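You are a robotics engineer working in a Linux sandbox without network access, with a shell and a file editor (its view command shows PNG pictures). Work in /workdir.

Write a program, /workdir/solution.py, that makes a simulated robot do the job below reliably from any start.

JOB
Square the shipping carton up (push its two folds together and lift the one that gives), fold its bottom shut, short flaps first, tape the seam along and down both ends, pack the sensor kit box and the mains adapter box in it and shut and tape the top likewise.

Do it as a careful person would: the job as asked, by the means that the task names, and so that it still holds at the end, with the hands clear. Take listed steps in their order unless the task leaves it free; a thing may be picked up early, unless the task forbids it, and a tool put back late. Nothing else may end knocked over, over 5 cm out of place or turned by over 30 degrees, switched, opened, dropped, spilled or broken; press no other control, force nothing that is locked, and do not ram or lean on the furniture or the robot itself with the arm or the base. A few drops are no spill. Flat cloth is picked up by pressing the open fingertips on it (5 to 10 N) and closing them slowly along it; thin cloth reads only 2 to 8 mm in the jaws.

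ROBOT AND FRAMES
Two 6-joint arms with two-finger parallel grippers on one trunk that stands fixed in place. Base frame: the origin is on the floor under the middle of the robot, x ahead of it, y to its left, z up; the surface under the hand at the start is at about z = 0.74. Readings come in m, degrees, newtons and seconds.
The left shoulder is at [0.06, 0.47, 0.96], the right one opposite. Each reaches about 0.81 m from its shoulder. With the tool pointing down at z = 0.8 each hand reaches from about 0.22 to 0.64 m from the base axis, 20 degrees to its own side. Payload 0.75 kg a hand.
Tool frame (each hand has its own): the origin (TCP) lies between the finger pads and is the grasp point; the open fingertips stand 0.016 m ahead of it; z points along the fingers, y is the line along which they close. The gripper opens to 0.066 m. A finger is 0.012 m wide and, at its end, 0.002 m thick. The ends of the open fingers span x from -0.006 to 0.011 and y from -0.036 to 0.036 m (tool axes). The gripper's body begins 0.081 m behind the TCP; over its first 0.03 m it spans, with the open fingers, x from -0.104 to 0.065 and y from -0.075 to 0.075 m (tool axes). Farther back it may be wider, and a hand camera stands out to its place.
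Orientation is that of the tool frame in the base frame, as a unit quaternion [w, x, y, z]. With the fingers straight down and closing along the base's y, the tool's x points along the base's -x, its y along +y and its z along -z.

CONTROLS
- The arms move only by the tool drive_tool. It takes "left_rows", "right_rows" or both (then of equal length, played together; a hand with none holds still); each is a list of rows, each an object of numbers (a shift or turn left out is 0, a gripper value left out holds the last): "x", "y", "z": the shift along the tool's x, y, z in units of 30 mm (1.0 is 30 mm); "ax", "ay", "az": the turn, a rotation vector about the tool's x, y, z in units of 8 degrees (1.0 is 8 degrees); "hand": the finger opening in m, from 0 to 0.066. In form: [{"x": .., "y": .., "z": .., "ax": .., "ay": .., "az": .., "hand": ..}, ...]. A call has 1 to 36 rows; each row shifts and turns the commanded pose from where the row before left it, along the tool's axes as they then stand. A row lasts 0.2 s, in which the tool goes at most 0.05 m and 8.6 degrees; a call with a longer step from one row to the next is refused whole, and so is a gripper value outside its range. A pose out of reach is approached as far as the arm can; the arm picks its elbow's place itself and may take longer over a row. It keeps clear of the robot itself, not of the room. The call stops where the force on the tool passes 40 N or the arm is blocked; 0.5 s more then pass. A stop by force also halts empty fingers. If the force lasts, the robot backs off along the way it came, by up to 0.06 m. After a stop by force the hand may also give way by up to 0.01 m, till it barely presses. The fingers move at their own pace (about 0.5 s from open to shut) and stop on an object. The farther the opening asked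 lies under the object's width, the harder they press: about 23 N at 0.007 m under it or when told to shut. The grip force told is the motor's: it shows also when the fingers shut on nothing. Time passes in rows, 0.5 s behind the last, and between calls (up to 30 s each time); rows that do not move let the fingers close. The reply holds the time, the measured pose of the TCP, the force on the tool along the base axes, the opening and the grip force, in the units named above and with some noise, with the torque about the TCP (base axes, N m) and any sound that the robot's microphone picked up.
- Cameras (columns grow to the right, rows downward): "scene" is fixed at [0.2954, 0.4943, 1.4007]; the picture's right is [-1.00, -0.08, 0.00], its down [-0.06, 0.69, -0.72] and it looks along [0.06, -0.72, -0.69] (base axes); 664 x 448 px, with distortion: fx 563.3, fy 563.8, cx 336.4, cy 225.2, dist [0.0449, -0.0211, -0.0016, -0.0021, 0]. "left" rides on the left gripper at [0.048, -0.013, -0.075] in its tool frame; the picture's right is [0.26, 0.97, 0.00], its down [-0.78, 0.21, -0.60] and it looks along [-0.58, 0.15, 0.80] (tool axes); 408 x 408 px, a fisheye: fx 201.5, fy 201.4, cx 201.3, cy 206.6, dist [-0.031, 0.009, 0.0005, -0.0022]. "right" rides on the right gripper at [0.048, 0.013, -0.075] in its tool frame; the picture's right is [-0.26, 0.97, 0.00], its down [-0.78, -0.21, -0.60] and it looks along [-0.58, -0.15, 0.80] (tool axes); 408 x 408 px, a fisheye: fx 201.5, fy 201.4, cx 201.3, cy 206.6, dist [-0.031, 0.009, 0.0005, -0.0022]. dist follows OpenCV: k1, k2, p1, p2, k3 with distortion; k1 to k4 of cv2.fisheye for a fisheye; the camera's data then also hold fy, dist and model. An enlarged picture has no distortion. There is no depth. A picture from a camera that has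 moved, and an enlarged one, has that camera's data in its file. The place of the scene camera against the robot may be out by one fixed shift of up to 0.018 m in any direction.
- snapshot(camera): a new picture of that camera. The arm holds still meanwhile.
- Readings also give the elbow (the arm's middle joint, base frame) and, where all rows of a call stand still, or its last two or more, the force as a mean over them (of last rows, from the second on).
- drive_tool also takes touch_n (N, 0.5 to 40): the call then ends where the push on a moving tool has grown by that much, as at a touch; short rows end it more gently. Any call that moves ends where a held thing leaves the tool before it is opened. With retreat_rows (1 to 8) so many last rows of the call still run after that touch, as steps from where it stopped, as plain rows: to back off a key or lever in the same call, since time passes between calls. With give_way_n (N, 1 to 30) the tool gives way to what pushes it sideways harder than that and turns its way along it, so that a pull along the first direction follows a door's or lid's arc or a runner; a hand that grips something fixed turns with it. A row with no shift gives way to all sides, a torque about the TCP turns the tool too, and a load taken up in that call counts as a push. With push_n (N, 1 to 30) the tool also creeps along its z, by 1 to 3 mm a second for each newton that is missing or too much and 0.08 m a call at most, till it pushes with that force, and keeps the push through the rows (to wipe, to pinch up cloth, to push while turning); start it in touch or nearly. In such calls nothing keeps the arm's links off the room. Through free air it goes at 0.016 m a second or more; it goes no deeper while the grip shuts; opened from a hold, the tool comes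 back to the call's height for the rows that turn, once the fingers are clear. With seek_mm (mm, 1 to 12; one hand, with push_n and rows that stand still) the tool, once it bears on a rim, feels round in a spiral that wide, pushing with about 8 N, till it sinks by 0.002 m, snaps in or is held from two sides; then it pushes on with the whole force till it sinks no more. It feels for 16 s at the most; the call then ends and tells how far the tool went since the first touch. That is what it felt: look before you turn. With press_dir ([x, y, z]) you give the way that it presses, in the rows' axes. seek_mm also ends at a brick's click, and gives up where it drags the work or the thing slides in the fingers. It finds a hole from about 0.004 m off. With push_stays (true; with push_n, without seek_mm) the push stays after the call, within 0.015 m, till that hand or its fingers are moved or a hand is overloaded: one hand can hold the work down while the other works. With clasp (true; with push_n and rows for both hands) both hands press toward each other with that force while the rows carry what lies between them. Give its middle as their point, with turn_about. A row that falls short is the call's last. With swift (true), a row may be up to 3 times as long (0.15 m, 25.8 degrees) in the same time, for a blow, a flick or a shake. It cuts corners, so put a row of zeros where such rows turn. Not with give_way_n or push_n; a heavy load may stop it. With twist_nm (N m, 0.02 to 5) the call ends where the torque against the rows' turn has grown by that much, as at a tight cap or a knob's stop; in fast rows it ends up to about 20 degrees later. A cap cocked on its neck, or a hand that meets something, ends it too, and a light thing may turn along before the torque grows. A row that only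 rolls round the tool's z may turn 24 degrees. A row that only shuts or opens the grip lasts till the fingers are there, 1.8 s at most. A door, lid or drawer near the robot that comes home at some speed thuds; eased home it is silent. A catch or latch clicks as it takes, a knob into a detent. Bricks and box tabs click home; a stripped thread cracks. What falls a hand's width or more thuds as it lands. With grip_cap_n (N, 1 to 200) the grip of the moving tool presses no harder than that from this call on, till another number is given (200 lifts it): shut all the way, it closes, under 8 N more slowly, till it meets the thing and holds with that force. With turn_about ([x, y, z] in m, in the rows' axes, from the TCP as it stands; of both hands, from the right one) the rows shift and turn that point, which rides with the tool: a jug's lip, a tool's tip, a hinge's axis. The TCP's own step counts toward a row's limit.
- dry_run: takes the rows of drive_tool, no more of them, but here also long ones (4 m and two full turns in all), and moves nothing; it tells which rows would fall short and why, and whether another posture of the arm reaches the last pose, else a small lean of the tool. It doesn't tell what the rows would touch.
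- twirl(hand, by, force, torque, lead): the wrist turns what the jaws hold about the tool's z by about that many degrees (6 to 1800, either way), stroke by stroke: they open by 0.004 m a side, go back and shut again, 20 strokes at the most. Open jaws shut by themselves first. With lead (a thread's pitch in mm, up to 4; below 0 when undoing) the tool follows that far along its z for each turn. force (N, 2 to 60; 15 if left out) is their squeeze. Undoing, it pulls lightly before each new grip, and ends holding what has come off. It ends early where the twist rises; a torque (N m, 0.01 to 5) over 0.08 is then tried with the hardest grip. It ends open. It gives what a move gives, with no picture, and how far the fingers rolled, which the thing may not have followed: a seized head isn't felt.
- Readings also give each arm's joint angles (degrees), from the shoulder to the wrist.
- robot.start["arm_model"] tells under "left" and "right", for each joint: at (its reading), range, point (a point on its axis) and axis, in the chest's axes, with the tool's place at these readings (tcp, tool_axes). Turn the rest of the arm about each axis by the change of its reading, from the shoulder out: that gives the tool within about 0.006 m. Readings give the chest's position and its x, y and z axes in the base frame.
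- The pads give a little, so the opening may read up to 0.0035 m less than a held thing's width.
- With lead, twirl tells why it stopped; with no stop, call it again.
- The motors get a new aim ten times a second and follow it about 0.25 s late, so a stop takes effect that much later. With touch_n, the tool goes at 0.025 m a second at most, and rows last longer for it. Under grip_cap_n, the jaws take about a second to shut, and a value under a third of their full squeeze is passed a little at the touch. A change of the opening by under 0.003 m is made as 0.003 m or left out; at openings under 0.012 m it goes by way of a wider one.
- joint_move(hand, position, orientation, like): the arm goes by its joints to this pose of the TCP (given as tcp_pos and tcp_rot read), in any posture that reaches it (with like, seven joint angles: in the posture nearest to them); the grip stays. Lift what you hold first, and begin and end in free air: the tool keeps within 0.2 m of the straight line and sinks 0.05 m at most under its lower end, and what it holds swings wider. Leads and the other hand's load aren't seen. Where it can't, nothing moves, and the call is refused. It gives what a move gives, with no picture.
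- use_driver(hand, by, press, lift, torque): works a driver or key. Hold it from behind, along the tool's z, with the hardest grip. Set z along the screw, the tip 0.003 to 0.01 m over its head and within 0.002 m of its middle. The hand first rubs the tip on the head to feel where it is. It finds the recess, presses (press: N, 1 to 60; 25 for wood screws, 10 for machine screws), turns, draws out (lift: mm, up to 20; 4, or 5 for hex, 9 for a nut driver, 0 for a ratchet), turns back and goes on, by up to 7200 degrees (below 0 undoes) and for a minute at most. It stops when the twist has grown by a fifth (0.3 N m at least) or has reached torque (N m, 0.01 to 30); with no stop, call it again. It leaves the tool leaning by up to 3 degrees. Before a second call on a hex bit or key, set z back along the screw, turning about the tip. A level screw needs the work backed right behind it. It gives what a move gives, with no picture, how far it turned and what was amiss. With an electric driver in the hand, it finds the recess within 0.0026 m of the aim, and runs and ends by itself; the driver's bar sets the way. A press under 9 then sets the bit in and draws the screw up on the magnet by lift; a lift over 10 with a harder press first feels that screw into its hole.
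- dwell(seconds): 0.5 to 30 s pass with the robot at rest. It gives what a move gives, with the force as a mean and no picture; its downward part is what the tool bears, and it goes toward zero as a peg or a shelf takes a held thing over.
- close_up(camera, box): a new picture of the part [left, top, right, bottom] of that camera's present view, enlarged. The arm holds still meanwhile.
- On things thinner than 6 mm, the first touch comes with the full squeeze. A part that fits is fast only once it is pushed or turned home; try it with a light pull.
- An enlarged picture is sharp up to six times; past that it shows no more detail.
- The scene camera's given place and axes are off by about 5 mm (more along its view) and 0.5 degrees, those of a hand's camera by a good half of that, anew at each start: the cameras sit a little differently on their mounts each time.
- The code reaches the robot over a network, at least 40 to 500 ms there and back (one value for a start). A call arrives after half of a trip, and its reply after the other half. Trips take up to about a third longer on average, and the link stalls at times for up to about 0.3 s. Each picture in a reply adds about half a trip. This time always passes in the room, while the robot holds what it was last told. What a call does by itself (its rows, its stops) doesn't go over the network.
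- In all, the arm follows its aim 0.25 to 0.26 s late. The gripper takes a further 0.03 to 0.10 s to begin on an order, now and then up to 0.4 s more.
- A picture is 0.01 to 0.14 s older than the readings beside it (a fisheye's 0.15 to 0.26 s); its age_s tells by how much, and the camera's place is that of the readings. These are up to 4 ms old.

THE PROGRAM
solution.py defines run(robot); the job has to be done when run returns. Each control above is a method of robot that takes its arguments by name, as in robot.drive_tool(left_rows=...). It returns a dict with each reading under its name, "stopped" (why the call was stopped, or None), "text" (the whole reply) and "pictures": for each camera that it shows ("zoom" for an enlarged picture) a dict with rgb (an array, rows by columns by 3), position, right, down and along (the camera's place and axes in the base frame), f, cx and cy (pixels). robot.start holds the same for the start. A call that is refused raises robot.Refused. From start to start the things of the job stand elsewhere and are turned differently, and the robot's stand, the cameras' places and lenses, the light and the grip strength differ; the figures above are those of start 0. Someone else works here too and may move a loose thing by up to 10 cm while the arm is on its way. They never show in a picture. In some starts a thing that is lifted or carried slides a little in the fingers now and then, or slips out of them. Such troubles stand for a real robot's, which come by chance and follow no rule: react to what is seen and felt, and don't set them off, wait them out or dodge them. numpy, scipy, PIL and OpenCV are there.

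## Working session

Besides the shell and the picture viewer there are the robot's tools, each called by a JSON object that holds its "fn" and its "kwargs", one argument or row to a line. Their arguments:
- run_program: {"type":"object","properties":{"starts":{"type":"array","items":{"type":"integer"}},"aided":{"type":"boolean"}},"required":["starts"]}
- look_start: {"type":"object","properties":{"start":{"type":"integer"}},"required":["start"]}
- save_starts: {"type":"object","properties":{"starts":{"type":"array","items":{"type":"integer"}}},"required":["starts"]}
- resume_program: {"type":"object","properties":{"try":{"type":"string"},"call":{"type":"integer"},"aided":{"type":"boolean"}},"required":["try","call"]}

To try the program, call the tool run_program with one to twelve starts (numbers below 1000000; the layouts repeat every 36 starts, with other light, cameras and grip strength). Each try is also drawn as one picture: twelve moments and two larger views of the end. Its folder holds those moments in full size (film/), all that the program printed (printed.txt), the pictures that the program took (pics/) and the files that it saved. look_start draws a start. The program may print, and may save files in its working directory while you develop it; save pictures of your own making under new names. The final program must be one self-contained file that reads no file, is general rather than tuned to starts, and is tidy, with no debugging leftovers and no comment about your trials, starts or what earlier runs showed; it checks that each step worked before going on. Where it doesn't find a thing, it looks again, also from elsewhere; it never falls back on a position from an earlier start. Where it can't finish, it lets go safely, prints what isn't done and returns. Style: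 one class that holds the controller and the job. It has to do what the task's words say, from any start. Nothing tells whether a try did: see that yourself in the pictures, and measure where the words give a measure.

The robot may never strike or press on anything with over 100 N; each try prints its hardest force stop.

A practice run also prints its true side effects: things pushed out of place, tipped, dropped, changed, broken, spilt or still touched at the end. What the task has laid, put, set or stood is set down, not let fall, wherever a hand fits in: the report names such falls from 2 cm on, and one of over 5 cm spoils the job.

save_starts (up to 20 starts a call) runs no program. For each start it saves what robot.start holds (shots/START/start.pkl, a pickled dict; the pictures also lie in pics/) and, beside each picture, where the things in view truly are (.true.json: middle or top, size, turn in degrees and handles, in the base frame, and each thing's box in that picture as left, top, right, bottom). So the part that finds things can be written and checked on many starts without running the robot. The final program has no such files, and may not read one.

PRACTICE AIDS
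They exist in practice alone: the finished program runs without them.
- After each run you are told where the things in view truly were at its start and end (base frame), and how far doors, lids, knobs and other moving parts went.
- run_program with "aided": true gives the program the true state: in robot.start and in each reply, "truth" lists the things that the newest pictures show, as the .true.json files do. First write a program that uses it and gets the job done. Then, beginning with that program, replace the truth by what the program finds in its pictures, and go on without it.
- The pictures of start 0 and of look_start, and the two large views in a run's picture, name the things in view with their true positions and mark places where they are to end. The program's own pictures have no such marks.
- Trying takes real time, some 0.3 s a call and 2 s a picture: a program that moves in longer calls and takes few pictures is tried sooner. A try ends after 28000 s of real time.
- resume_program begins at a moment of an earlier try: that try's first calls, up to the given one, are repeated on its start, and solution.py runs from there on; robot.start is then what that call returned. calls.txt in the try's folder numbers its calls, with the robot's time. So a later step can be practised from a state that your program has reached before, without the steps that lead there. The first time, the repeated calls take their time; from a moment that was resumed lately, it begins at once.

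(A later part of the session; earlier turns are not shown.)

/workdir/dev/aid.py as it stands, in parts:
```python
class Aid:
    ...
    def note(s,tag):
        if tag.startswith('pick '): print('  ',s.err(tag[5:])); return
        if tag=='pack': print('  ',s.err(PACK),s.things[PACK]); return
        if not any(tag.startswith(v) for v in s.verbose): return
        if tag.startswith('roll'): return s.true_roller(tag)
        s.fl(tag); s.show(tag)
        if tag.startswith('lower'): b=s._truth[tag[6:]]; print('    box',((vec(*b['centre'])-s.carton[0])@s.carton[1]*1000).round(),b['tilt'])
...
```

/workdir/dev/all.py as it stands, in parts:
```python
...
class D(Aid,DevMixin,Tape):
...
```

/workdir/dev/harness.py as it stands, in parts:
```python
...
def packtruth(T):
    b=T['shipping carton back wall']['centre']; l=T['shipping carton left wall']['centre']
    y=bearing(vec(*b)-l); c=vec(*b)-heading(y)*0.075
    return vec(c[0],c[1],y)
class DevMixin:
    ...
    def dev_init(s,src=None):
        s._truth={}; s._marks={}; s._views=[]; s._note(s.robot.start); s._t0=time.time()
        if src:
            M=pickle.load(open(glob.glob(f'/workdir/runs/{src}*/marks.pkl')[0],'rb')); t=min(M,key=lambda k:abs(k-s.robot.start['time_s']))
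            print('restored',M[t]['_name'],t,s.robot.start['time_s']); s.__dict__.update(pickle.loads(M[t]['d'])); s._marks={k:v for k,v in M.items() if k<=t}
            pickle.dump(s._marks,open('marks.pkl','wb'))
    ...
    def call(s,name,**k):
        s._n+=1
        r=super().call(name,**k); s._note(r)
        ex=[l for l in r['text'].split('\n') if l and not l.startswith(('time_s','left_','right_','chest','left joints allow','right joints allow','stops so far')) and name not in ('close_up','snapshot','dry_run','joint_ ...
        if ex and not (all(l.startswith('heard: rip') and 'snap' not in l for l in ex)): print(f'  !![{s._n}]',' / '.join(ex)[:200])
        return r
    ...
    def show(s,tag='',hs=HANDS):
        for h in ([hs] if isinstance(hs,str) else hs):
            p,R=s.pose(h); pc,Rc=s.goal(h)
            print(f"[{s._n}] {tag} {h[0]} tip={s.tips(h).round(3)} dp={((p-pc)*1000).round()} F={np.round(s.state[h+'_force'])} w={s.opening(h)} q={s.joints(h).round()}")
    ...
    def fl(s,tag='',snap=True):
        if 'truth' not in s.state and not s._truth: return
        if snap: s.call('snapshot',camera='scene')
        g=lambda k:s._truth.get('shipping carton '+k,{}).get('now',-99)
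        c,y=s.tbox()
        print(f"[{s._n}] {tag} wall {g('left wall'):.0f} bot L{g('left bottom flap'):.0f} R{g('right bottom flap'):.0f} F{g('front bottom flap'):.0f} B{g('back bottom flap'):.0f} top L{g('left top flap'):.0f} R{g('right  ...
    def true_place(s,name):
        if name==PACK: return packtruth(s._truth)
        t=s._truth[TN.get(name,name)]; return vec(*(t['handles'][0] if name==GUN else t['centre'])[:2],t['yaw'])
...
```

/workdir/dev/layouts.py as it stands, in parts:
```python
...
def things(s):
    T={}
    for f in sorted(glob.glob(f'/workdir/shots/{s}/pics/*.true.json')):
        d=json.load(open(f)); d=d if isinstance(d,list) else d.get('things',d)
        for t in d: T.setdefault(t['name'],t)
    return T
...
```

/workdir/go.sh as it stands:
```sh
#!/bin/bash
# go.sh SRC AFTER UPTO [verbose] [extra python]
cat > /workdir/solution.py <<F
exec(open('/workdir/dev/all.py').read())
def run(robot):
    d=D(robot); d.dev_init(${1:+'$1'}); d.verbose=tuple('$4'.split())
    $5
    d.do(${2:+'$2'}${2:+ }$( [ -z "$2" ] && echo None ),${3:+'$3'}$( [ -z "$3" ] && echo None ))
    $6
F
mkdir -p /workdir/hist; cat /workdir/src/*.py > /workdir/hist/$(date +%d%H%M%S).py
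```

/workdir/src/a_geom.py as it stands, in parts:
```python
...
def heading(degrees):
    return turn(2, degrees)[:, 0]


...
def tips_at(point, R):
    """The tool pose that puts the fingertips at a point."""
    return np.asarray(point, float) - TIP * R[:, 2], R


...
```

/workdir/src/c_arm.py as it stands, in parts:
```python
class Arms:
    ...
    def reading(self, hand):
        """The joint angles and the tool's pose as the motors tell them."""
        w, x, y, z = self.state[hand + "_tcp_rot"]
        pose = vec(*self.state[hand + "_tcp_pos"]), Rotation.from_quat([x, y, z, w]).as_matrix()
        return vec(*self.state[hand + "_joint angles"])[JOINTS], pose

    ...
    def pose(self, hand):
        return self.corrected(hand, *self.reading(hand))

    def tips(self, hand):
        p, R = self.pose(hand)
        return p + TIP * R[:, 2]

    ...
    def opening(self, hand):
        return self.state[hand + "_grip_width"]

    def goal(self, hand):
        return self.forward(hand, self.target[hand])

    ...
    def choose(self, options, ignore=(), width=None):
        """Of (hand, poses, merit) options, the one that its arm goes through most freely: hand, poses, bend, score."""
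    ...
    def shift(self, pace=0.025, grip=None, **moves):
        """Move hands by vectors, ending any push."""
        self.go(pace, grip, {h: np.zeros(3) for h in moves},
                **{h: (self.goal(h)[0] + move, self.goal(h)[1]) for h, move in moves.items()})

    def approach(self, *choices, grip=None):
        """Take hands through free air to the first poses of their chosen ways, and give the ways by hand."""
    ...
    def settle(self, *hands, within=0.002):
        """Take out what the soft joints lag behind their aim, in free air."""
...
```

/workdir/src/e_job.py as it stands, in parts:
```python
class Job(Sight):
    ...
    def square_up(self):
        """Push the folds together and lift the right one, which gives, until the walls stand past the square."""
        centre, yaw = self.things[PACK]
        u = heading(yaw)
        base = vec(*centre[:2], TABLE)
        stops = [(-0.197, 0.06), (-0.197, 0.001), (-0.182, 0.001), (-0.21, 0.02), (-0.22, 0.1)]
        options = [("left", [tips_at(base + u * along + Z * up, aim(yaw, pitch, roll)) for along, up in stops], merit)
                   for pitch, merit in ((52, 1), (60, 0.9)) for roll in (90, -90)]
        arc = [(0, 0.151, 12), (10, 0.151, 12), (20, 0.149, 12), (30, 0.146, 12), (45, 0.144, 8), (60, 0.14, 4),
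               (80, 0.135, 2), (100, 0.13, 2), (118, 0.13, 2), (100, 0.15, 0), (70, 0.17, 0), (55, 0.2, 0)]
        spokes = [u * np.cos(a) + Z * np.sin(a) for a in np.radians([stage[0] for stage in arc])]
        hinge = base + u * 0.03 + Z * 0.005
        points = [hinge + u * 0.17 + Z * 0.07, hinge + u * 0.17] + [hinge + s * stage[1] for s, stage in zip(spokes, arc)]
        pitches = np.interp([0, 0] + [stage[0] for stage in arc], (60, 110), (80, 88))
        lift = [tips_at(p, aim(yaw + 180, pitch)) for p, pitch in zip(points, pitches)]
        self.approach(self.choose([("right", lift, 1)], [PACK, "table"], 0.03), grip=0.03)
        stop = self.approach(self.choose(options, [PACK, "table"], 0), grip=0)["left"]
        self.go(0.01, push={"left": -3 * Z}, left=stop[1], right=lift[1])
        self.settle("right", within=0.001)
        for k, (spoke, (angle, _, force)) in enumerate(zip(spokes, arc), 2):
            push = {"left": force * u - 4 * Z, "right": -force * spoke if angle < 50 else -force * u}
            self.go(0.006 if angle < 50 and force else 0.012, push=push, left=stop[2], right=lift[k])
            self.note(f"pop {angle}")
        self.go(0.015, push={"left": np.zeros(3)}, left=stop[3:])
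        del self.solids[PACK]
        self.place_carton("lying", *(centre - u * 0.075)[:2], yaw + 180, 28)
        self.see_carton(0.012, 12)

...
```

{"fn": "resume_program", "kwargs": {
  "try": "059_start9",
  "call": 40,
  "aided": true
}}

```text
start 9: the program ran to its end; ended at 245 s after 90 calls; force stops 1, the hardest at 40 N; side effects: pk carton right is still touched; pk carton back is still touched; pk node is still touched; pk adapter is still touched; pk carton left is still touched; picture: runs/060_start9/film.png
truly, at the start (base frame, m): sensor kit box middle [0.631, 0.087, 0.76], turned 86.0 degrees; shipping carton inside top [0.406, -0.058, 0.818], turned -90.0 degrees; mains adapter box middle [0.5, 0.184, 0.76], turned 149.0 degrees; shipping carton back bottom flap middle [0.36, -0.208, 0.751], turned to 0.0 degrees (shut 90.0, open 0.0); shipping carton left bottom flap middle [0.366, -0.028, 0.748], turned to 0.0 degrees (shut 90.0, open 0.0); shipping carton front bottom flap middle [0.361, -0.058, 0.742], turned to 0.0 degrees (shut 90.0, open 0.0); blue patch lead middle [0.363, 0.322, 0.743]; shipping carton right bottom flap middle [0.364, -0.238, 0.744], turned to -0.0 degrees (shut 90.0, open 0.0); shipping carton back wall middle [0.449, -0.209, 0.751], turned to 178.0 degrees (shut 90.0, open 0.0); shipping carton left wall middle [0.45, -0.029, 0.748], turned to 2.0 degrees (shut 90.0, open 0.0); blue patch plug middle [0.472, 0.298, 0.746], turned -90.0 degrees; shipping carton right wall middle [0.449, -0.239, 0.744], turned to 2.0 degrees (shut 90.0, open 0.0); blue patch plug middle [0.472, 0.346, 0.746], turned -90.0 degrees; shipping carton left top flap middle [0.535, -0.029, 0.748], turned to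 0.0 degrees (shut 90.0, open 0.0); shipping carton back top flap middle [0.538, -0.209, 0.751], turned to 0.0 degrees (shut 90.0, open 0.0); shipping carton front top flap middle [0.539, -0.059, 0.742], turned to 0.0 degrees (shut 90.0, open 0.0)
truly, at the end (base frame, m): shipping carton middle [0.407, -0.082, 0.756], turned -88.0 degrees; sensor kit box middle [0.092, -0.02, 0.853], turned -1.0 degrees; shipping carton inside top [0.362, -0.094, 0.832], turned -88.0 degrees; mains adapter box middle [0.102, 0.08, 0.853], turned -1.0 degrees; shipping carton left wall middle [0.401, 0.069, 0.832], turned to 135.0 degrees (shut 90.0, open 0.0); shipping carton right wall middle [0.409, -0.142, 0.805], turned to 135.0 degrees (shut 90.0, open 0.0); shipping carton back wall middle [0.403, 0.008, 0.88], turned to 45.0 degrees (shut 90.0, open 0.0); shipping carton right top flap middle [0.494, -0.139, 0.804], turned to 0.0 degrees (shut 90.0, open 0.0); shipping carton left top flap middle [0.486, 0.072, 0.832], turned to 0.0 degrees (shut 90.0, open 0.0); shipping carton left bottom flap middle [0.316, 0.065, 0.832], turned to 0.0 degrees (shut 90.0, open 0.0); shipping carton right bottom flap middle [0.324, -0.145, 0.804], turned to 0.0 degrees (shut 90.0, open 0.0); shipping carton back top flap middle [0.492, 0.012, 0.88], turned to 0.0 degrees (shut 90.0, open 0.0); shipping carton back bottom flap middle [0.314, 0.005, 0.88], turned to 0.0 degrees (shut 90.0, open 0.0); shipping carton front top flap middle [0.495, -0.078, 0.756], turned to 0.3 degrees (shut 90.0, open 0.0); shipping carton front bottom flap middle [0.318, -0.085, 0.756], turned to 0.1 degrees (shut 90.0, open 0.0); blue patch lead middle [0.363, 0.322, 0.743]
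truly, parts that move: shipping carton back bottom flap turns from 90 (shut) to 0 (open) degrees: 0 at the start, 0 to 0 on the way, 0 at the end; shipping carton left bottom flap turns from 90 (shut) to 0 (open) degrees: 0 at the start, 0 to 0 on the way, 0 at the end; shipping carton front bottom flap turns from 90 (shut) to 0 (open) degrees: 0 at the start, 0 to 0.1 on the way, 0.1 at the end; shipping carton right bottom flap turns from 90 (shut) to 0 (open) degrees: -0 at the start, -0 to -0 on the way, 0 at the end; shipping carton back wall turns from 90 (shut) to 0 (open) degrees: 178 at the start, 45 to 178 on the way, 45 at the end; shipping carton left wall turns from 90 (shut) to 0 (open) degrees: 2 at the start, 2 to 135 on the way, 135 at the end; shipping carton right wall turns from 90 (shut) to 0 (open) degrees: 2 at the start, 2 to 135 on the way, 135 at the end; shipping carton left top flap turns from 90 (shut) to 0 (open) degrees: 0 at the start, 0 to 0 on the way, 0 at the end
 115.  13.  41. -73.]
[121] pop 30 wall 29 bot L0 R0 F0 B0 top L0 R0 F0 B0 c=[ 0.396 -0.084  0.763] yaw=91 tilt=0
[121] pop 30 l tip=[0.394 0.092 0.742] dp=[2. 2. 1.] F=[-3. 25. 11.] w=0.0 q=[  36.   39.  105. -108.  -31.  -25.]
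[121] pop 30 r tip=[ 0.395 -0.253  0.817] dp=[ 1. -5. -1.] F=[ -0. -20.   5.] w=0.0296 q=[ 28.  19. 112.  11.  46. -69.]
[123] pop 45 wall 44 bot L0 R0 F0 B0 top L0 R0 F0 B0 c=[ 0.395 -0.07   0.796] yaw=90 tilt=0
[123] pop 45 l tip=[0.395 0.092 0.742] dp=[2. 2. 1.] F=[-3. 17. 12.] w=0.0 q=[  36.   39.  105. -108.  -31.  -25.]
[123] pop 45 r tip=[ 0.397 -0.231  0.849] dp=[ 3. -7.  2.] F=[ -1. -13.   5.] w=0.0296 q=[ 31.  17. 107.  10.  51. -65.]
[125] pop 60 wall 62 bot L0 R0 F0 B0 top L0 R0 F0 B0 c=[ 0.396 -0.052  0.81 ] yaw=90 tilt=0
[125] pop 60 l tip=[0.395 0.093 0.742] dp=[2. 2. 1.] F=[-5. 12. 10.] w=0.0 q=[  36.   39.  105. -108.  -31.  -25.]
[125] pop 60 r tip=[ 0.4   -0.193  0.877] dp=[ 6. -2. 11.] F=[ -4. -13.  14.] w=0.0298 q=[ 35.  17. 101.  10.  55. -60.]
[127] pop 80 wall 84 bot L0 R0 F0 B0 top L0 R0 F0 B0 c=[ 0.396 -0.026  0.819] yaw=90 tilt=1
[127] pop 80 l tip=[0.395 0.092 0.742] dp=[3. 2. 1.] F=[-4. 10. 12.] w=0.0 q=[  36.   39.  105. -108.  -31.  -25.]
[127] pop 80 r tip=[ 0.4   -0.142  0.895] dp=[ 6.  3. 17.] F=[-2. -7. 15.] w=0.0296 q=[ 41.  22.  90.   6.  62. -51.]
[129] pop 100 wall 95 bot L0 R0 F0 B0 top L0 R0 F0 B0 c=[ 0.402 -0.021  0.82 ] yaw=92 tilt=1
[129] pop 100 l tip=[0.397 0.096 0.742] dp=[5. 5. 1.] F=[-6. 19. 13.] w=0.0 q=[  36.   40.  105. -108.  -32.  -25.]
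[129] pop 100 r tip=[ 0.415 -0.123  0.895] dp=[ 21. -24.  22.] F=[-11. -27.  24.] w=0.0306 q=[ 44.  29.  78.   1.  70. -45.]
  !![130] stopped in row 4 (right hand): the force on the tool passed its limit at 40 N (the readings are from after the stop); the commanded pose is now the measured one
  File "/workdir/src/e_job.py", line 150, in square_up
    self.go(0.006 if angle < 50 and force else 0.012, push=push, left=stop[2], right=lift[k])
    ~~~~~~~^^^^^^^^^^^^^^^^^^^^^^^^^^^^^^^^^^^^^^^^^^^^^^^^^^^^^^^^^^^^^^^^^^^^^^^^^^^^^^^^^^
  File "/workdir/src/c_arm.py", line 251, in go
    self.play(paths, grip, push)
    ~~~~~~~~~^^^^^^^^^^^^^^^^^^^
  File "/workdir/src/c_arm.py", line 237, in play
    raise Trouble(f"the arm stopped: {reply['stopped']}")
<run_path>.Trouble: the arm stopped: stopped in row 4 (right hand): the force on the tool passed its limit at 40 N (the readings are from after the stop); the commanded pose is now the measured one
```

```bash
cd /workdir; head -32 runs/060_start9/printed.txt | cut -c1-150; ls runs/060_start9/pics | tail -14 | tr '\n' ' '
```

```text
restored survey 66.8 66.8
   recheck mains adapter box [  0.4959   0.1882 148.8661] 0.8
   mains  err [-4.  4.] -0.1
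== MARK parkA call 58 t=104.4 real=33
   recheck sensor kit box [ 0.557   0.0817 86.984 ] 0.8
   sensor err [-3.  3.] -0.0
== MARK parkK call 85 t=159.7 real=80
   recheck flat carton [  0.4373  -0.1385 -76.5367] 0.68
   flat c err [-0.  4.] -0.0 (array([ 0.4373, -0.1385,  0.747 ]), np.float64(-76.5366558590838))
   recheck flat carton [  0.3933  -0.0917 -89.6799] 0.67
   flat c err [-1.  2.] 0.0 (array([ 0.3933, -0.0917,  0.747 ]), np.float64(-89.67988830362937))
== MARK lined call 102 t=198.0 real=114
[115] pop 0 wall 2 bot L0 R0 F0 B0 top L0 R0 F0 B0 c=[ 0.396 -0.088  0.746] yaw=91 tilt=0
[115] pop 0 l tip=[0.393 0.095 0.742] dp=[1. 5. 1.] F=[-7. 29. 16.] w=0.0 q=[  36.   39.  105. -108.  -31.  -25.]
[115] pop 0 r tip=[ 0.391 -0.269  0.747] dp=[-3.  3.  2.] F=[ -5. -23.   6.] w=0.0295 q=[ 26.  27. 116.  16.  33. -78.]
[117] pop 10 wall 8 bot L0 R0 F0 B0 top L0 R0 F0 B0 c=[ 0.396 -0.088  0.75 ] yaw=91 tilt=0
[117] pop 10 l tip=[0.395 0.093 0.742] dp=[2. 3. 1.] F=[-2. 24. 11.] w=0.0 q=[  36.   39.  105. -108.  -31.  -25.]
[117] pop 10 r tip=[ 0.39  -0.269  0.767] dp=[-4.  1. -4.] F=[ -0. -19.  -3.] w=0.0296 q=[ 26.  24. 116.  15.  37. -76.]
[119] pop 20 wall 18 bot L0 R0 F0 B0 top L0 R0 F0 B0 c=[ 0.396 -0.087  0.756] yaw=91 tilt=0
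[119] pop 20 l tip=[0.395 0.093 0.742] dp=[2. 2. 1.] F=[-3. 24. 11.] w=0.0 q=[  36.   39.  105. -108.  -31.  -25.]
[119] pop 20 r tip=[ 0.392 -0.264  0.792] dp=[-2. -2. -4.] F=[ -1. -19.   1.] w=0.0296 q=[ 27.  21. 115.  13.  41. -73.]
[121] pop 30 wall 29 bot L0 R0 F0 B0 top L0 R0 F0 B0 c=[ 0.396 -0.084  0.763] yaw=91 tilt=0
[121] pop 30 l tip=[0.394 0.092 0.742] dp=[2. 2. 1.] F=[-3. 25. 11.] w=0.0 q=[  36.   39.  105. -108.  -31.  -25.]
[121] pop 30 r tip=[ 0.395 -0.253  0.817] dp=[ 1. -5. -1.] F=[ -0. -20.   5.] w=0.0296 q=[ 28.  19. 112.  11.  46. -69.]
[123] pop 45 wall 44 bot L0 R0 F0 B0 top L0 R0 F0 B0 c=[ 0.395 -0.07   0.796] yaw=90 tilt=0
[123] pop 45 l tip=[0.395 0.092 0.742] dp=[2. 2. 1.] F=[-3. 17. 12.] w=0.0 q=[  36.   39.  105. -108.  -31.  -25.]
[123] pop 45 r tip=[ 0.397 -0.231  0.849] dp=[ 3. -7.  2.] F=[ -1. -13.   5.] w=0.0296 q=[ 31.  17. 107.  10.  51. -65.]
[125] pop 60 wall 62 bot L0 R0 F0 B0 top L0 R0 F0 B0 c=[ 0.396 -0.052  0.81 ] yaw=90 tilt=0
[125] pop 60 l tip=[0.395 0.093 0.742] dp=[2. 2. 1.] F=[-5. 12. 10.] w=0.0 q=[  36.   39.  105. -108.  -31.  -25.]
[125] pop 60 r tip=[ 0.4   -0.193  0.877] dp=[ 6. -2. 11.] F=[ -4. -13.  14.] w=0.0298 q=[ 35.  17. 101.  10.  55. -60.]
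[127] pop 80 wall 84 bot L0 R0 F0 B0 top L0 R0 F0 B0 c=[ 0.396 -0.026  0.819] yaw=90 tilt=1
[127] pop 80 l tip=[0.395 0.092 0.742] dp=[3. 2. 1.] F=[-4. 10. 12.] w=0.0 q=[  36.   39.  105. -108.  -31.  -25.]
147_scene.json 147_scene.png 149_scene.json 149_scene.png 151_scene.json 151_scene.png 153_scene.json 153_scene.png 155_scene.json 155_scene.png 157_scene.json 157_scene.png 159_scene.json 159_scene.png 
```

```bash
cd /workdir; python3 - <<'E'
s=open('src/e_job.py').read()
a=s.index('        stops = [(-0.197'); b=s.index('        del self.solids[PACK]')
s=s[:a]+'''        stops = [(-0.197, 0.06), (-0.197, 0.001), (-0.184, 0.001), (-0.21, 0.012), (-0.29, 0.06)]
        options = [("left", [tips_at(base + u * along + Z * up, aim(yaw, pitch, roll)) for along, up in stops], merit)
                   for pitch, merit in ((52, 1), (60, 0.9)) for roll in (90, -90)]
        arc = [(0, 11), (12, 11), (25, 10), (40, 8), (55, 6), (72, 5), (90, 5), (108, 5), (124, 5), (105, 4), (85, 4), (68, 2)]
        spokes = [u * np.cos(a) + Z * np.sin(a) for a in np.radians([angle for angle, _ in arc])]
        hinge = base + u * 0.03 + Z * 0.004
        points = [hinge + u * 0.17 + Z * 0.07, hinge + u * 0.17] + [hinge + spoke * 0.152 for spoke in spokes]
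        points.append(hinge + u * 0.12 + Z * 0.17)
        pitches = np.interp([0, 0] + [angle for angle, _ in arc] + [0], (60, 110), (80, 88))
        lift = [tips_at(p, aim(yaw + 180, pitch)) for p, pitch in zip(points, pitches)]
        self.approach(self.choose([("right", lift, 1)], [PACK, "table"], 0.03), grip=0.03)
        stop = self.approach(self.choose(options, [PACK, "table"], 0), grip=0)["left"]
        self.go(0.01, push={"left": -3 * Z}, left=stop[1], right=lift[1])
        self.settle("right", within=0.001)
        for k, (spoke, (angle, force)) in enumerate(zip(spokes, arc)):
            if k < 6:
                self.go(0.007, push={"left": force * (spoke @ u) * u - 3 * Z, "right": -force * spoke}, left=stop[2], right=lift[k + 2])
            else:
                self.go(0.012, push={"right": -force * spoke}, right=lift[k + 2])
            if k == 5:
                self.go(0.015, push={"left": np.zeros(3)}, left=stop[3:])
            self.note(f"pop {angle}")
        self.go(0.012, push={"right": np.zeros(3)}, right=lift[-1])
'''+s[b:]
open('src/e_job.py','w').write(s)
s=open('dev/aid.py').read()
s=s.replace("s.fl(tag); s.show(tag)","s.fl(tag); print('      ',*[f\"{h[0]} dp={((s.pose(h)[0]-s.goal(h)[0])*1000).round()} F={np.round(s.state[h+'_force'])} w={s.opening(h)}\" for h in HANDS])")
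s=s.replace("s.things[PACK]); return","s.things[PACK][0][:2],round(s.things[PACK][1])); return")
open('dev/aid.py','w').write(s)
s=open('dev/harness.py').read()
a=s.index('''        print(f"[{s._n}] {tag} wall'''); b=s.index('    def true_place')
s=s[:a]+'''        part='top' if getattr(s,'stance','')=='upright' else 'bottom'
        print(f"[{s._n}] {tag} wall {g('left wall'):.0f}",*[f"{k[0]}{g(f'{k} {part} flap'):.0f}" for k in('left','right','front','back')],f"c={c.round(3)} yaw={y:.0f} tilt={s._truth.get('shipping carton',{}).get('tilt')}",end='')
'''+s[b:]
open('dev/harness.py','w').write(s)
E
./go.sh 060 lined stood "pop clasp"; grep -n "" runs/060_start9/calls.txt | sed -n 100,104p
```

```text
100:100 196.7 s drive_tool
101:101 198.0 s drive_tool
102:102 198.4 s snapshot
103:103 201.4 s drive_tool
104:104 202.8 s drive_tool
```

{"fn": "resume_program", "kwargs": {
  "try": "060_start9",
  "call": 102,
  "aided": true
}}

```text
start 9: the program ran to its end; ended at 234 s after 19 calls; force stops 0; side effects: pk carton is still touched; pk carton right is still touched; pk node is still touched; pk adapter is still touched; picture: runs/061_start9/film.png
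truly, at the start (base frame, m): sensor kit box middle [0.631, 0.087, 0.76], turned 86.0 degrees; shipping carton inside top [0.406, -0.058, 0.818], turned -90.0 degrees; mains adapter box middle [0.5, 0.184, 0.76], turned 149.0 degrees; shipping carton back bottom flap middle [0.36, -0.208, 0.751], turned to 0.0 degrees (shut 90.0, open 0.0); shipping carton left bottom flap middle [0.366, -0.028, 0.748], turned to 0.0 degrees (shut 90.0, open 0.0); shipping carton front bottom flap middle [0.361, -0.058, 0.742], turned to 0.0 degrees (shut 90.0, open 0.0); blue patch lead middle [0.363, 0.322, 0.743]; shipping carton right bottom flap middle [0.364, -0.238, 0.744], turned to -0.0 degrees (shut 90.0, open 0.0); shipping carton back wall middle [0.449, -0.209, 0.751], turned to 178.0 degrees (shut 90.0, open 0.0); shipping carton left wall middle [0.45, -0.029, 0.748], turned to 2.0 degrees (shut 90.0, open 0.0); blue patch plug middle [0.472, 0.298, 0.746], turned -90.0 degrees; shipping carton right wall middle [0.449, -0.239, 0.744], turned to 2.0 degrees (shut 90.0, open 0.0); blue patch plug middle [0.472, 0.346, 0.746], turned -90.0 degrees; shipping carton left top flap middle [0.535, -0.029, 0.748], turned to 0.0 degrees (shut 90.0, open 0.0); shipping carton back top flap middle [0.538, -0.209, 0.751], turned to 0.0 degrees (shut 90.0, open 0.0); shipping carton front top flap middle [0.539, -0.059, 0.742], turned to 0.0 degrees (shut 90.0, open 0.0)
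truly, at the end (base frame, m): shipping carton middle [0.412, 0.001, 0.779], turned -87.0 degrees; sensor kit box middle [0.093, -0.02, 0.853], turned -1.0 degrees; shipping carton inside top [0.366, 0.026, 0.851], turned -87.0 degrees; mains adapter box middle [0.102, 0.08, 0.853], turned -1.0 degrees; shipping carton left wall middle [0.41, 0.032, 0.774], turned to 2.0 degrees (shut 90.0, open 0.0); shipping carton right wall middle [0.422, -0.166, 0.845], turned to 2.0 degrees (shut 90.0, open 0.0); shipping carton back wall middle [0.42, -0.135, 0.84], turned to 178.0 degrees (shut 90.0, open 0.0); shipping carton left bottom flap middle [0.326, 0.027, 0.775], turned to 0.0 degrees (shut 90.0, open 0.0); shipping carton left top flap middle [0.495, 0.037, 0.774], turned to 0.0 degrees (shut 90.0, open 0.0); shipping carton right bottom flap middle [0.337, -0.171, 0.845], turned to 0.1 degrees (shut 90.0, open 0.0); shipping carton right top flap middle [0.506, -0.161, 0.845], turned to 0.0 degrees (shut 90.0, open 0.0); shipping carton front bottom flap middle [0.323, -0.004, 0.779], turned to 0.1 degrees (shut 90.0, open 0.0); shipping carton front top flap middle [0.501, 0.006, 0.779], turned to 0.1 degrees (shut 90.0, open 0.0); shipping carton back bottom flap middle [0.331, -0.14, 0.841], turned to 0.0 degrees (shut 90.0, open 0.0); shipping carton back top flap middle [0.509, -0.13, 0.84], turned to 0.0 degrees (shut 90.0, open 0.0); blue patch plug middle [0.472, 0.298, 0.746], turned -90.0 degrees
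truly, parts that move: shipping carton back bottom flap turns from 90 (shut) to 0 (open) degrees: 0 at the start, 0 to 0 on the way, 0 at the end; shipping carton left bottom flap turns from 90 (shut) to 0 (open) degrees: 0 at the start, 0 to 0 on the way, 0 at the end; shipping carton front bottom flap turns from 90 (shut) to 0 (open) degrees: 0 at the start, 0 to 0.1 on the way, 0.1 at the end; shipping carton right bottom flap turns from 90 (shut) to 0 (open) degrees: -0 at the start, -0 to 0.1 on the way, 0.1 at the end; shipping carton back wall turns from 90 (shut) to 0 (open) degrees: 178 at the start, 178 to 178 on the way, 178 at the end; shipping carton left wall turns from 90 (shut) to 0 (open) degrees: 2 at the start, 2 to 2 on the way, 2 at the end; shipping carton right wall turns from 90 (shut) to 0 (open) degrees: 2 at the start, 2 to 2 on the way, 2 at the end; shipping carton left top flap turns from 90 (shut) to 0 (open) degrees: 0 at the start, 0 to 0 on the way, 0 at the end
restored lined 198.0 198.5
[112] pop 0 wall 2 l0 r0 f0 b0 c=[ 0.395 -0.089  0.746] yaw=90 tilt=0       l dp=[-1.  2.  1.] F=[-7. 24. 12.] w=0.0 r dp=[-2.  3.  1.] F=[ -5. -19.   6.] w=0.0298
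[114] pop 12 wall 2 l0 r0 f0 b0 c=[ 0.396 -0.089  0.749] yaw=90 tilt=4       l dp=[-1.  1.  1.] F=[-3. 20.  7.] w=0.0 r dp=[-1.  1. -3.] F=[  0. -17.  -2.] w=0.03
[116] pop 25 wall 2 l0 r0 f0 b0 c=[ 0.396 -0.088  0.752] yaw=90 tilt=9       l dp=[-1.  0.  1.] F=[-5. 20. 10.] w=0.0 r dp=[-1. -6. -5.] F=[  0. -16.  -0.] w=0.03
[118] pop 40 wall 2 l0 r0 f0 b0 c=[ 0.396 -0.088  0.756] yaw=89 tilt=14       l dp=[-0.  1.  1.] F=[-4. 15.  9.] w=0.0 r dp=[  4. -21.  -8.] F=[ -2. -21.   1.] w=0.0302
[120] pop 55 wall 2 l0 r0 f0 b0 c=[ 0.406 -0.074  0.804] yaw=91 tilt=19       l dp=[5. 5. 1.] F=[-3. 15. 11.] w=0.0 r dp=[ 13. -37.  -7.] F=[ -3. -25.   5.] w=0.0302
  !![121] stopped in row 7 (right hand): the arm was blocked; the commanded pose is now the measured one
  File "/workdir/src/e_job.py", line 150, in square_up
    self.go(0.007, push={"left": force * (spoke @ u) * u - 3 * Z, "right": -force * spoke}, left=stop[2], right=lift[k + 2])
    ~~~~~~~^^^^^^^^^^^^^^^^^^^^^^^^^^^^^^^^^^^^^^^^^^^^^^^^^^^^^^^^^^^^^^^^^^^^^^^^^^^^^^^^^^^^^^^^^^^^^^^^^^^^^^^^^^^^^^^^^
  File "/workdir/src/c_arm.py", line 251, in go
    self.play(paths, grip, push)
    ~~~~~~~~~^^^^^^^^^^^^^^^^^^^
  File "/workdir/src/c_arm.py", line 237, in play
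    raise Trouble(f"the arm stopped: {reply['stopped']}")
<run_path>.Trouble: the arm stopped: stopped in row 7 (right hand): the arm was blocked; the commanded pose is now the measured one
```

```bash
cd /workdir; cat > solution.py <<'E'
exec(open('/workdir/dev/all.py').read())
def run(robot):
    d=D(robot); d.dev_init('060')
    first=True
    for lp,rp,h in ((52,80,0.006),(52,62,0.009),(52,62,0.007),(52,62,0.011),(52,62,0.005),(60,62,0.009),(45,62,0.009),(52,52,0.009)):
        d.call('snapshot',camera='scene'); x,y,yaw=packtruth(d._truth); u=heading(yaw); base=vec(x,y,TABLE)
        L=[tips_at(base+u*a+Z*up,aim(yaw,lp,90)) for a,up in ((-0.197,0.03),(-0.197,0.001),(-0.184,0.001))]
        R=[tips_at(base+u*a+Z*up,aim(yaw+180,rp)) for a,up in ((0.2,0.04),(0.2,h),(0.183,h),(0.182,h+0.025))]
        if first: d.approach(d.choose([('right',R,1)],[PACK,'table'],0.03),grip=0.03); d.approach(d.choose([('left',L,1)],[PACK,'table'],0),grip=0); first=False
        else: d.go(0.015,left=L[0],right=R[0])
        d.go(0.01,push={'left':-3*Z},left=L[1],right=R[1]); d.settle('right',within=0.0007)
        out=[f'z={(d.tips("right")[2]-TABLE)*1000:.1f}']
        d.go(0.007,push={'left':5*u-3*Z,'right':-5*u},left=L[2],right=R[2])
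        for F in (5,8,11,14,18,22):
            d.go(0.007,push={'left':F*u-3*Z,'right':-F*u},left=L[2],right=R[3]); d.call('snapshot',camera='scene')
            w=d.T('left wall')['now']; out.append(f"{F}:{d.state['left_force'][1]:.0f}/{-d.state['right_force'][1]:.0f} w{w:.0f} t{d._truth['shipping carton']['tilt']}")
            if w>5: break
        print(lp,rp,h,*out,sep=' | ')
        d.go(0.007,push={'left':4*u-3*Z,'right':-4*u},left=L[2],right=R[2])
        d.go(0.01,push={h:0*Z for h in HANDS},left=L[1::-1],right=R[1::-1])
E
```

```text
(no output)
```

{"fn": "resume_program", "kwargs": {
  "try": "060_start9",
  "call": 102,
  "aided": true
}}

```text
start 9: the program crashed; ended at 276 s after 55 calls; force stops 0; side effects: pk carton is still touched; pk carton right is still touched; pk carton back is still touched; pk node is still touched; pk adapter is still touched; picture: runs/062_start9/film.png
truly, at the start (base frame, m): sensor kit box middle [0.631, 0.087, 0.76], turned 86.0 degrees; shipping carton inside top [0.406, -0.058, 0.818], turned -90.0 degrees; mains adapter box middle [0.5, 0.184, 0.76], turned 149.0 degrees; shipping carton back bottom flap middle [0.36, -0.208, 0.751], turned to 0.0 degrees (shut 90.0, open 0.0); shipping carton left bottom flap middle [0.366, -0.028, 0.748], turned to 0.0 degrees (shut 90.0, open 0.0); shipping carton front bottom flap middle [0.361, -0.058, 0.742], turned to 0.0 degrees (shut 90.0, open 0.0); blue patch lead middle [0.363, 0.322, 0.743]; shipping carton right bottom flap middle [0.364, -0.238, 0.744], turned to -0.0 degrees (shut 90.0, open 0.0); shipping carton back wall middle [0.449, -0.209, 0.751], turned to 178.0 degrees (shut 90.0, open 0.0); shipping carton left wall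 middle [0.45, -0.029, 0.748], turned to 2.0 degrees (shut 90.0, open 0.0); blue patch plug middle [0.472, 0.298, 0.746], turned -90.0 degrees; shipping carton right wall middle [0.449, -0.239, 0.744], turned to 2.0 degrees (shut 90.0, open 0.0); blue patch plug middle [0.472, 0.346, 0.746], turned -90.0 degrees; shipping carton left top flap middle [0.535, -0.029, 0.748], turned to 0.0 degrees (shut 90.0, open 0.0); shipping carton back top flap middle [0.538, -0.209, 0.751], turned to 0.0 degrees (shut 90.0, open 0.0); shipping carton front top flap middle [0.539, -0.059, 0.742], turned to 0.0 degrees (shut 90.0, open 0.0)
truly, at the end (base frame, m): shipping carton middle [0.397, 0.009, 0.747], turned -94.0 degrees; sensor kit box middle [0.093, -0.02, 0.853], turned -1.0 degrees; shipping carton inside top [0.353, 0.016, 0.824], turned -94.0 degrees; mains adapter box middle [0.102, 0.08, 0.853], turned -1.0 degrees; shipping carton left wall middle [0.399, 0.04, 0.755], turned to 4.5 degrees (shut 90.0, open 0.0); shipping carton right wall middle [0.383, -0.17, 0.761], turned to 4.5 degrees (shut 90.0, open 0.0); shipping carton back wall middle [0.385, -0.139, 0.769], turned to 175.5 degrees (shut 90.0, open 0.0); shipping carton left bottom flap middle [0.314, 0.046, 0.756], turned to 0.0 degrees (shut 90.0, open 0.0); shipping carton right top flap middle [0.468, -0.177, 0.761], turned to 0.4 degrees (shut 90.0, open 0.0); shipping carton left top flap middle [0.484, 0.033, 0.755], turned to 0.0 degrees (shut 90.0, open 0.0); shipping carton right bottom flap middle [0.298, -0.164, 0.761], turned to 0.2 degrees (shut 90.0, open 0.0); shipping carton front bottom flap middle [0.308, 0.016, 0.747], turned to 0.3 degrees (shut 90.0, open 0.0); shipping carton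 back top flap middle [0.474, -0.146, 0.769], turned to 0.0 degrees (shut 90.0, open 0.0); shipping carton front top flap middle [0.485, 0.002, 0.747], turned to 0.3 degrees (shut 90.0, open 0.0); shipping carton back bottom flap middle [0.297, -0.133, 0.77], turned to 0.0 degrees (shut 90.0, open 0.0); blue patch plug middle [0.472, 0.298, 0.746], turned -90.0 degrees
truly, parts that move: shipping carton back bottom flap turns from 90 (shut) to 0 (open) degrees: 0 at the start, 0 to 0 on the way, 0 at the end; shipping carton left bottom flap turns from 90 (shut) to 0 (open) degrees: 0 at the start, 0 to 0 on the way, 0 at the end; shipping carton front bottom flap turns from 90 (shut) to 0 (open) degrees: 0 at the start, 0 to 0.3 on the way, 0.3 at the end; shipping carton right bottom flap turns from 90 (shut) to 0 (open) degrees: -0 at the start, -0 to 0.2 on the way, 0.2 at the end; shipping carton back wall turns from 90 (shut) to 0 (open) degrees: 178 at the start, 168 to 178 on the way, 175.5 at the end; shipping carton left wall turns from 90 (shut) to 0 (open) degrees: 2 at the start, 2 to 12 on the way, 4.5 at the end; shipping carton right wall turns from 90 (shut) to 0 (open) degrees: 2 at the start, 2 to 4.5 on the way, 4.5 at the end; shipping carton left top flap turns from 90 (shut) to 0 (open) degrees: 0 at the start, 0 to 0 on the way, 0 at the end
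restored lined 198.0 198.5
52 | 80 | 0.006 | z=5.8 | 5:12/7 w2 t3 | 8:16/12 w3 t3 | 11:20/17 w10 t0
52 | 62 | 0.009 | z=10.6 | 5:11/7 w2 t4 | 8:17/13 w2 t4 | 11:19/17 w2 t4 | 14:24/20 w12 t0
  !![157] stopped in row 1 (left hand): the arm was blocked (hand on something outside); the commanded pose is now the measured one
Traceback (most recent call last):
  File "solution.py", line 15, in run
    d.go(0.007,push={'left':F*u-3*Z,'right':-F*u},left=L[2],right=R[3]); d.call('snapshot',camera='scene')
    ~~~~^^^^^^^^^^^^^^^^^^^^^^^^^^^^^^^^^^^^^^^^^^^^^^^^^^^^^^^^^^^^^^^
  File "/workdir/src/c_arm.py", line 251, in go
    self.play(paths, grip, push)
    ~~~~~~~~~^^^^^^^^^^^^^^^^^^^
  File "/workdir/src/c_arm.py", line 237, in play
    raise Trouble(f"the arm stopped: {reply['stopped']}")
<run_path>.Trouble: the arm stopped: stopped in row 1 (left hand): the arm was blocked (hand on something outside); the commanded pose is now the measured one
```

```bash
cd /workdir; sed -n 140,160p runs/062_start9/calls.txt | cut -c1-40 | tr '\n' ';'; cat > solution.py <<'E'
exec(open('/workdir/dev/all.py').read())
def run(robot):
    d=D(robot); d.dev_init('060')
    first=True
    def rep(): return f"{d.state['left_force'][1]:.0f}/{-d.state['right_force'][1]:.0f} e{np.linalg.norm(d.command['left'][0]-d.reading('left')[1][0])*1000:.0f}/{np.linalg.norm(d.command['right'][0]-d.reading('right')[1][0])*1000:.0f}"
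    for lp,lr,rp,h in ((52,90,80,0.004),(52,90,72,0.004),(52,90,62,0.006),(70,180,80,0.004),(40,90,80,0.004),(52,90,88,0.004),(52,90,80,-1)):
      try:
        lift=0.025 if h>0 else 0; h=abs(h) if h>0 else 0.005
        d.call('snapshot',camera='scene'); x,y,yaw=packtruth(d._truth); u=heading(yaw); base=vec(x,y,TABLE)
        L=[tips_at(base+u*a+Z*up,aim(yaw,lp,lr)) for a,up in ((-0.2,0.04),(-0.2,0.001),(-0.184,0.001))]
        R=[tips_at(base+u*a+Z*up,aim(yaw+180,rp)) for a,up in ((0.2,0.04),(0.2,h),(0.183,h),(0.182,h+lift))]
        d.approach(d.choose([('right',R,1)],[PACK,'table'],0.03),grip=0.03); d.approach(d.choose([('left',L,1)],[PACK,'table'],0),grip=0)
        d.go(0.01,push={'left':-2*Z},left=L[1],right=R[1]); d.settle('right',within=0.001)
        out=[f'y={y:.3f} z={(d.tips("right")[2]-TABLE)*1000:.1f}']
        d.go(0.007,push={'left':5*u-2*Z,'right':-5*u},left=L[2],right=R[2])
        for F in (7,9,11,13,15,17,19,21):
            d.go(0.007,push={'left':F*u-2*Z,'right':-F*u},left=L[2],right=R[3]); d.call('snapshot',camera='scene')
            w=d.T('left wall')['now']; out.append(f"{F}:{rep()} w{w:.0f}")
            if w>5: break
        d.go(0.007,push={'left':4*u-2*Z,'right':-4*u},left=L[2],right=R[2])
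        d.go(0.01,push={h:0*Z for h in HANDS},left=L[1::-1],right=R[1::-1])
      except Trouble as e:
        out.append(str(e)[:30])
        try: d.shift(0.01,left=Z*0.03-u*0.02,right=Z*0.02+u*0.03)
        except Trouble: pass
      print(lp,lr,rp,h,*out,sep=' | ')
E
```

```text
140 255.8 s drive_tool;141 256.2 s snapshot;142 258.0 s drive_tool;143 259.7 s drive_tool;144 261.0 s drive_tool;145 262.4 s drive_tool;146 263.7 s drive_tool;147 265.0 s drive_tool;148 266.6 s drive_tool;149 268.4 s drive_tool;150 268.9 s snapshot;151 270.3 s drive_tool;152 270.8 s snapshot;153 272.2 s drive_tool;154 272.6 s snapshot;155 273.9 s drive_tool;156 274.3 s snapshot;157 276.1 s drive_tool;
```

{"fn": "resume_program", "kwargs": {
  "try": "060_start9",
  "call": 102,
  "aided": true
}}

```text
start 9: the program ran to its end; ended at 337 s after 100 calls; force stops 1, the hardest at 41 N; side effects: pk carton left is still touched; pk node is still touched; pk adapter is still touched; picture: runs/063_start9/film.png
truly, at the start (base frame, m): sensor kit box middle [0.631, 0.087, 0.76], turned 86.0 degrees; shipping carton inside top [0.406, -0.058, 0.818], turned -90.0 degrees; mains adapter box middle [0.5, 0.184, 0.76], turned 149.0 degrees; shipping carton back bottom flap middle [0.36, -0.208, 0.751], turned to 0.0 degrees (shut 90.0, open 0.0); shipping carton left bottom flap middle [0.366, -0.028, 0.748], turned to 0.0 degrees (shut 90.0, open 0.0); shipping carton front bottom flap middle [0.361, -0.058, 0.742], turned to 0.0 degrees (shut 90.0, open 0.0); blue patch lead middle [0.363, 0.322, 0.743]; shipping carton right bottom flap middle [0.364, -0.238, 0.744], turned to -0.0 degrees (shut 90.0, open 0.0); shipping carton back wall middle [0.449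, -0.209, 0.751], turned to 178.0 degrees (shut 90.0, open 0.0); shipping carton left wall middle [0.45, -0.029, 0.748], turned to 2.0 degrees (shut 90.0, open 0.0); blue patch plug middle [0.472, 0.298, 0.746], turned -90.0 degrees; shipping carton right wall middle [0.449, -0.239, 0.744], turned to 2.0 degrees (shut 90.0, open 0.0); blue patch plug middle [0.472, 0.346, 0.746], turned -90.0 degrees; shipping carton left top flap middle [0.535, -0.029, 0.748], turned to 0.0 degrees (shut 90.0, open 0.0); shipping carton back top flap middle [0.538, -0.209, 0.751], turned to 0.0 degrees (shut 90.0, open 0.0); shipping carton front top flap middle [0.539, -0.059, 0.742], turned to 0.0 degrees (shut 90.0, open 0.0)
truly, at the end (base frame, m): shipping carton middle [0.185, -0.144, 0.108], turned -38.0 degrees; sensor kit box middle [0.093, -0.02, 0.853], turned -1.0 degrees; shipping carton inside top [0.19, -0.091, 0.037], turned -38.0 degrees; mains adapter box middle [0.102, 0.08, 0.853], turned -1.0 degrees; blue patch plug middle [0.472, 0.298, 0.746], turned -90.0 degrees; blue patch plug middle [0.472, 0.346, 0.746], turned -90.0 degrees; blue patch lead middle [0.363, 0.322, 0.743]; black patch plug middle [0.472, 0.402, 0.746], turned -90.0 degrees; black patch lead middle [0.363, 0.426, 0.743]; red tape gun middle [0.526, -0.412, 0.769], turned -12.0 degrees; black patch plug middle [0.472, 0.45, 0.746], turned -90.0 degrees; green patch plug middle [0.472, 0.506, 0.746], turned -90.0 degrees; green patch lead middle [0.363, 0.53, 0.743]; green patch plug middle [0.472, 0.554, 0.746], turned -90.0 degrees
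truly, parts that move: shipping carton back bottom flap turns from 90 (shut) to 0 (open) degrees: 0 at the start, -0.9 to 0.1 on the way, -0.7 at the end; shipping carton left bottom flap turns from 90 (shut) to 0 (open) degrees: 0 at the start, -1.1 to 0 on the way, -1.1 at the end; shipping carton front bottom flap turns from 90 (shut) to 0 (open) degrees: 0 at the start, 0 to 1.1 on the way, 1.1 at the end; shipping carton right bottom flap turns from 90 (shut) to 0 (open) degrees: -0 at the start, -0 to 0.1 on the way, 0 at the end; shipping carton back wall turns from 90 (shut) to 0 (open) degrees: 178 at the start, 170.1 to 178 on the way, 178 at the end; shipping carton left wall turns from 90 (shut) to 0 (open) degrees: 2 at the start, 2 to 9.9 on the way, 2 at the end; shipping carton right wall turns from 90 (shut) to 0 (open) degrees: 2 at the start, 2 to 2 on the way, 2 at the end; shipping carton left top flap turns from 90 (shut) to 0 (open) degrees: 0 at the start, 0 to 0 on the way, 0 at the end
restored lined 198.0 198.5
  !![124] stopped in row 1 (left hand): the arm was blocked (hand on something outside); the commanded pose is now the measured one
52 | 90 | 80 | 0.004 | y=-0.095 z=4.0 | 7:14/12 e34/30 w2 | 9:17/15 e42/35 w2 | 11:20/18 e50/40 w2 | 13:21/20 e58/46 w2 | 15:26/22 e66/52 w2 | the arm stopped: stopped in ro
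  !![141] stopped in row 3 (right hand): the force on the tool passed its limit at 41 N (the readings are from after the stop); the commanded pose is now the measured one
52 | 90 | 72 | 0.004 | y=-0.074 z=5.1 | the arm stopped: stopped in ro
52 | 90 | 62 | 0.006 | y=-0.048 z=6.5 | 7:12/11 e23/30 w2 | 9:16/14 e31/36 w2 | 11:19/19 e38/41 w2 | 13:21/21 e46/46 w10
  !![195] heard: thud
70 | 180 | 80 | 0.004 | y=-0.030 z=3.8 | 7:3/1 e10/19 w2 | 9:3/-1 e11/16 w2 | 11:2/-0 e11/17 w2 | 13:3/1 e12/17 w2 | 15:-0/0 e11/18 w2 | 17:0/0 e13/18 w2 | 19:3/0 e14/19 w2 | 21:1/0 e14/19 w2
40 | 90 | 80 | 0.004 | y=-0.030 z=3.8 | 7:3/1 e10/19 w2 | 9:3/-1 e11/16 w2 | 11:2/-0 e11/17 w2 | 13:3/1 e12/17 w2 | 15:-0/0 e11/18 w2 | 17:0/0 e13/18 w2 | 19:3/0 e14/19 w2 | 21:1/0 e14/19 w2 | no hand can reach
52 | 90 | 88 | 0.004 | y=-0.030 z=3.8 | 7:3/1 e10/19 w2 | 9:3/-1 e11/16 w2 | 11:2/-0 e11/17 w2 | 13:3/1 e12/17 w2 | 15:-0/0 e11/18 w2 | 17:0/0 e13/18 w2 | 19:3/0 e14/19 w2 | 21:1/0 e14/19 w2 | no hand can reach | no hand can reach
52 | 90 | 80 | 0.005 | y=-0.030 z=3.8 | 7:3/1 e10/19 w2 | 9:3/-1 e11/16 w2 | 11:2/-0 e11/17 w2 | 13:3/1 e12/17 w2 | 15:-0/0 e11/18 w2 | 17:0/0 e13/18 w2 | 19:3/0 e14/19 w2 | 21:1/0 e14/19 w2 | no hand can reach | no hand can reach | no hand can reach
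```

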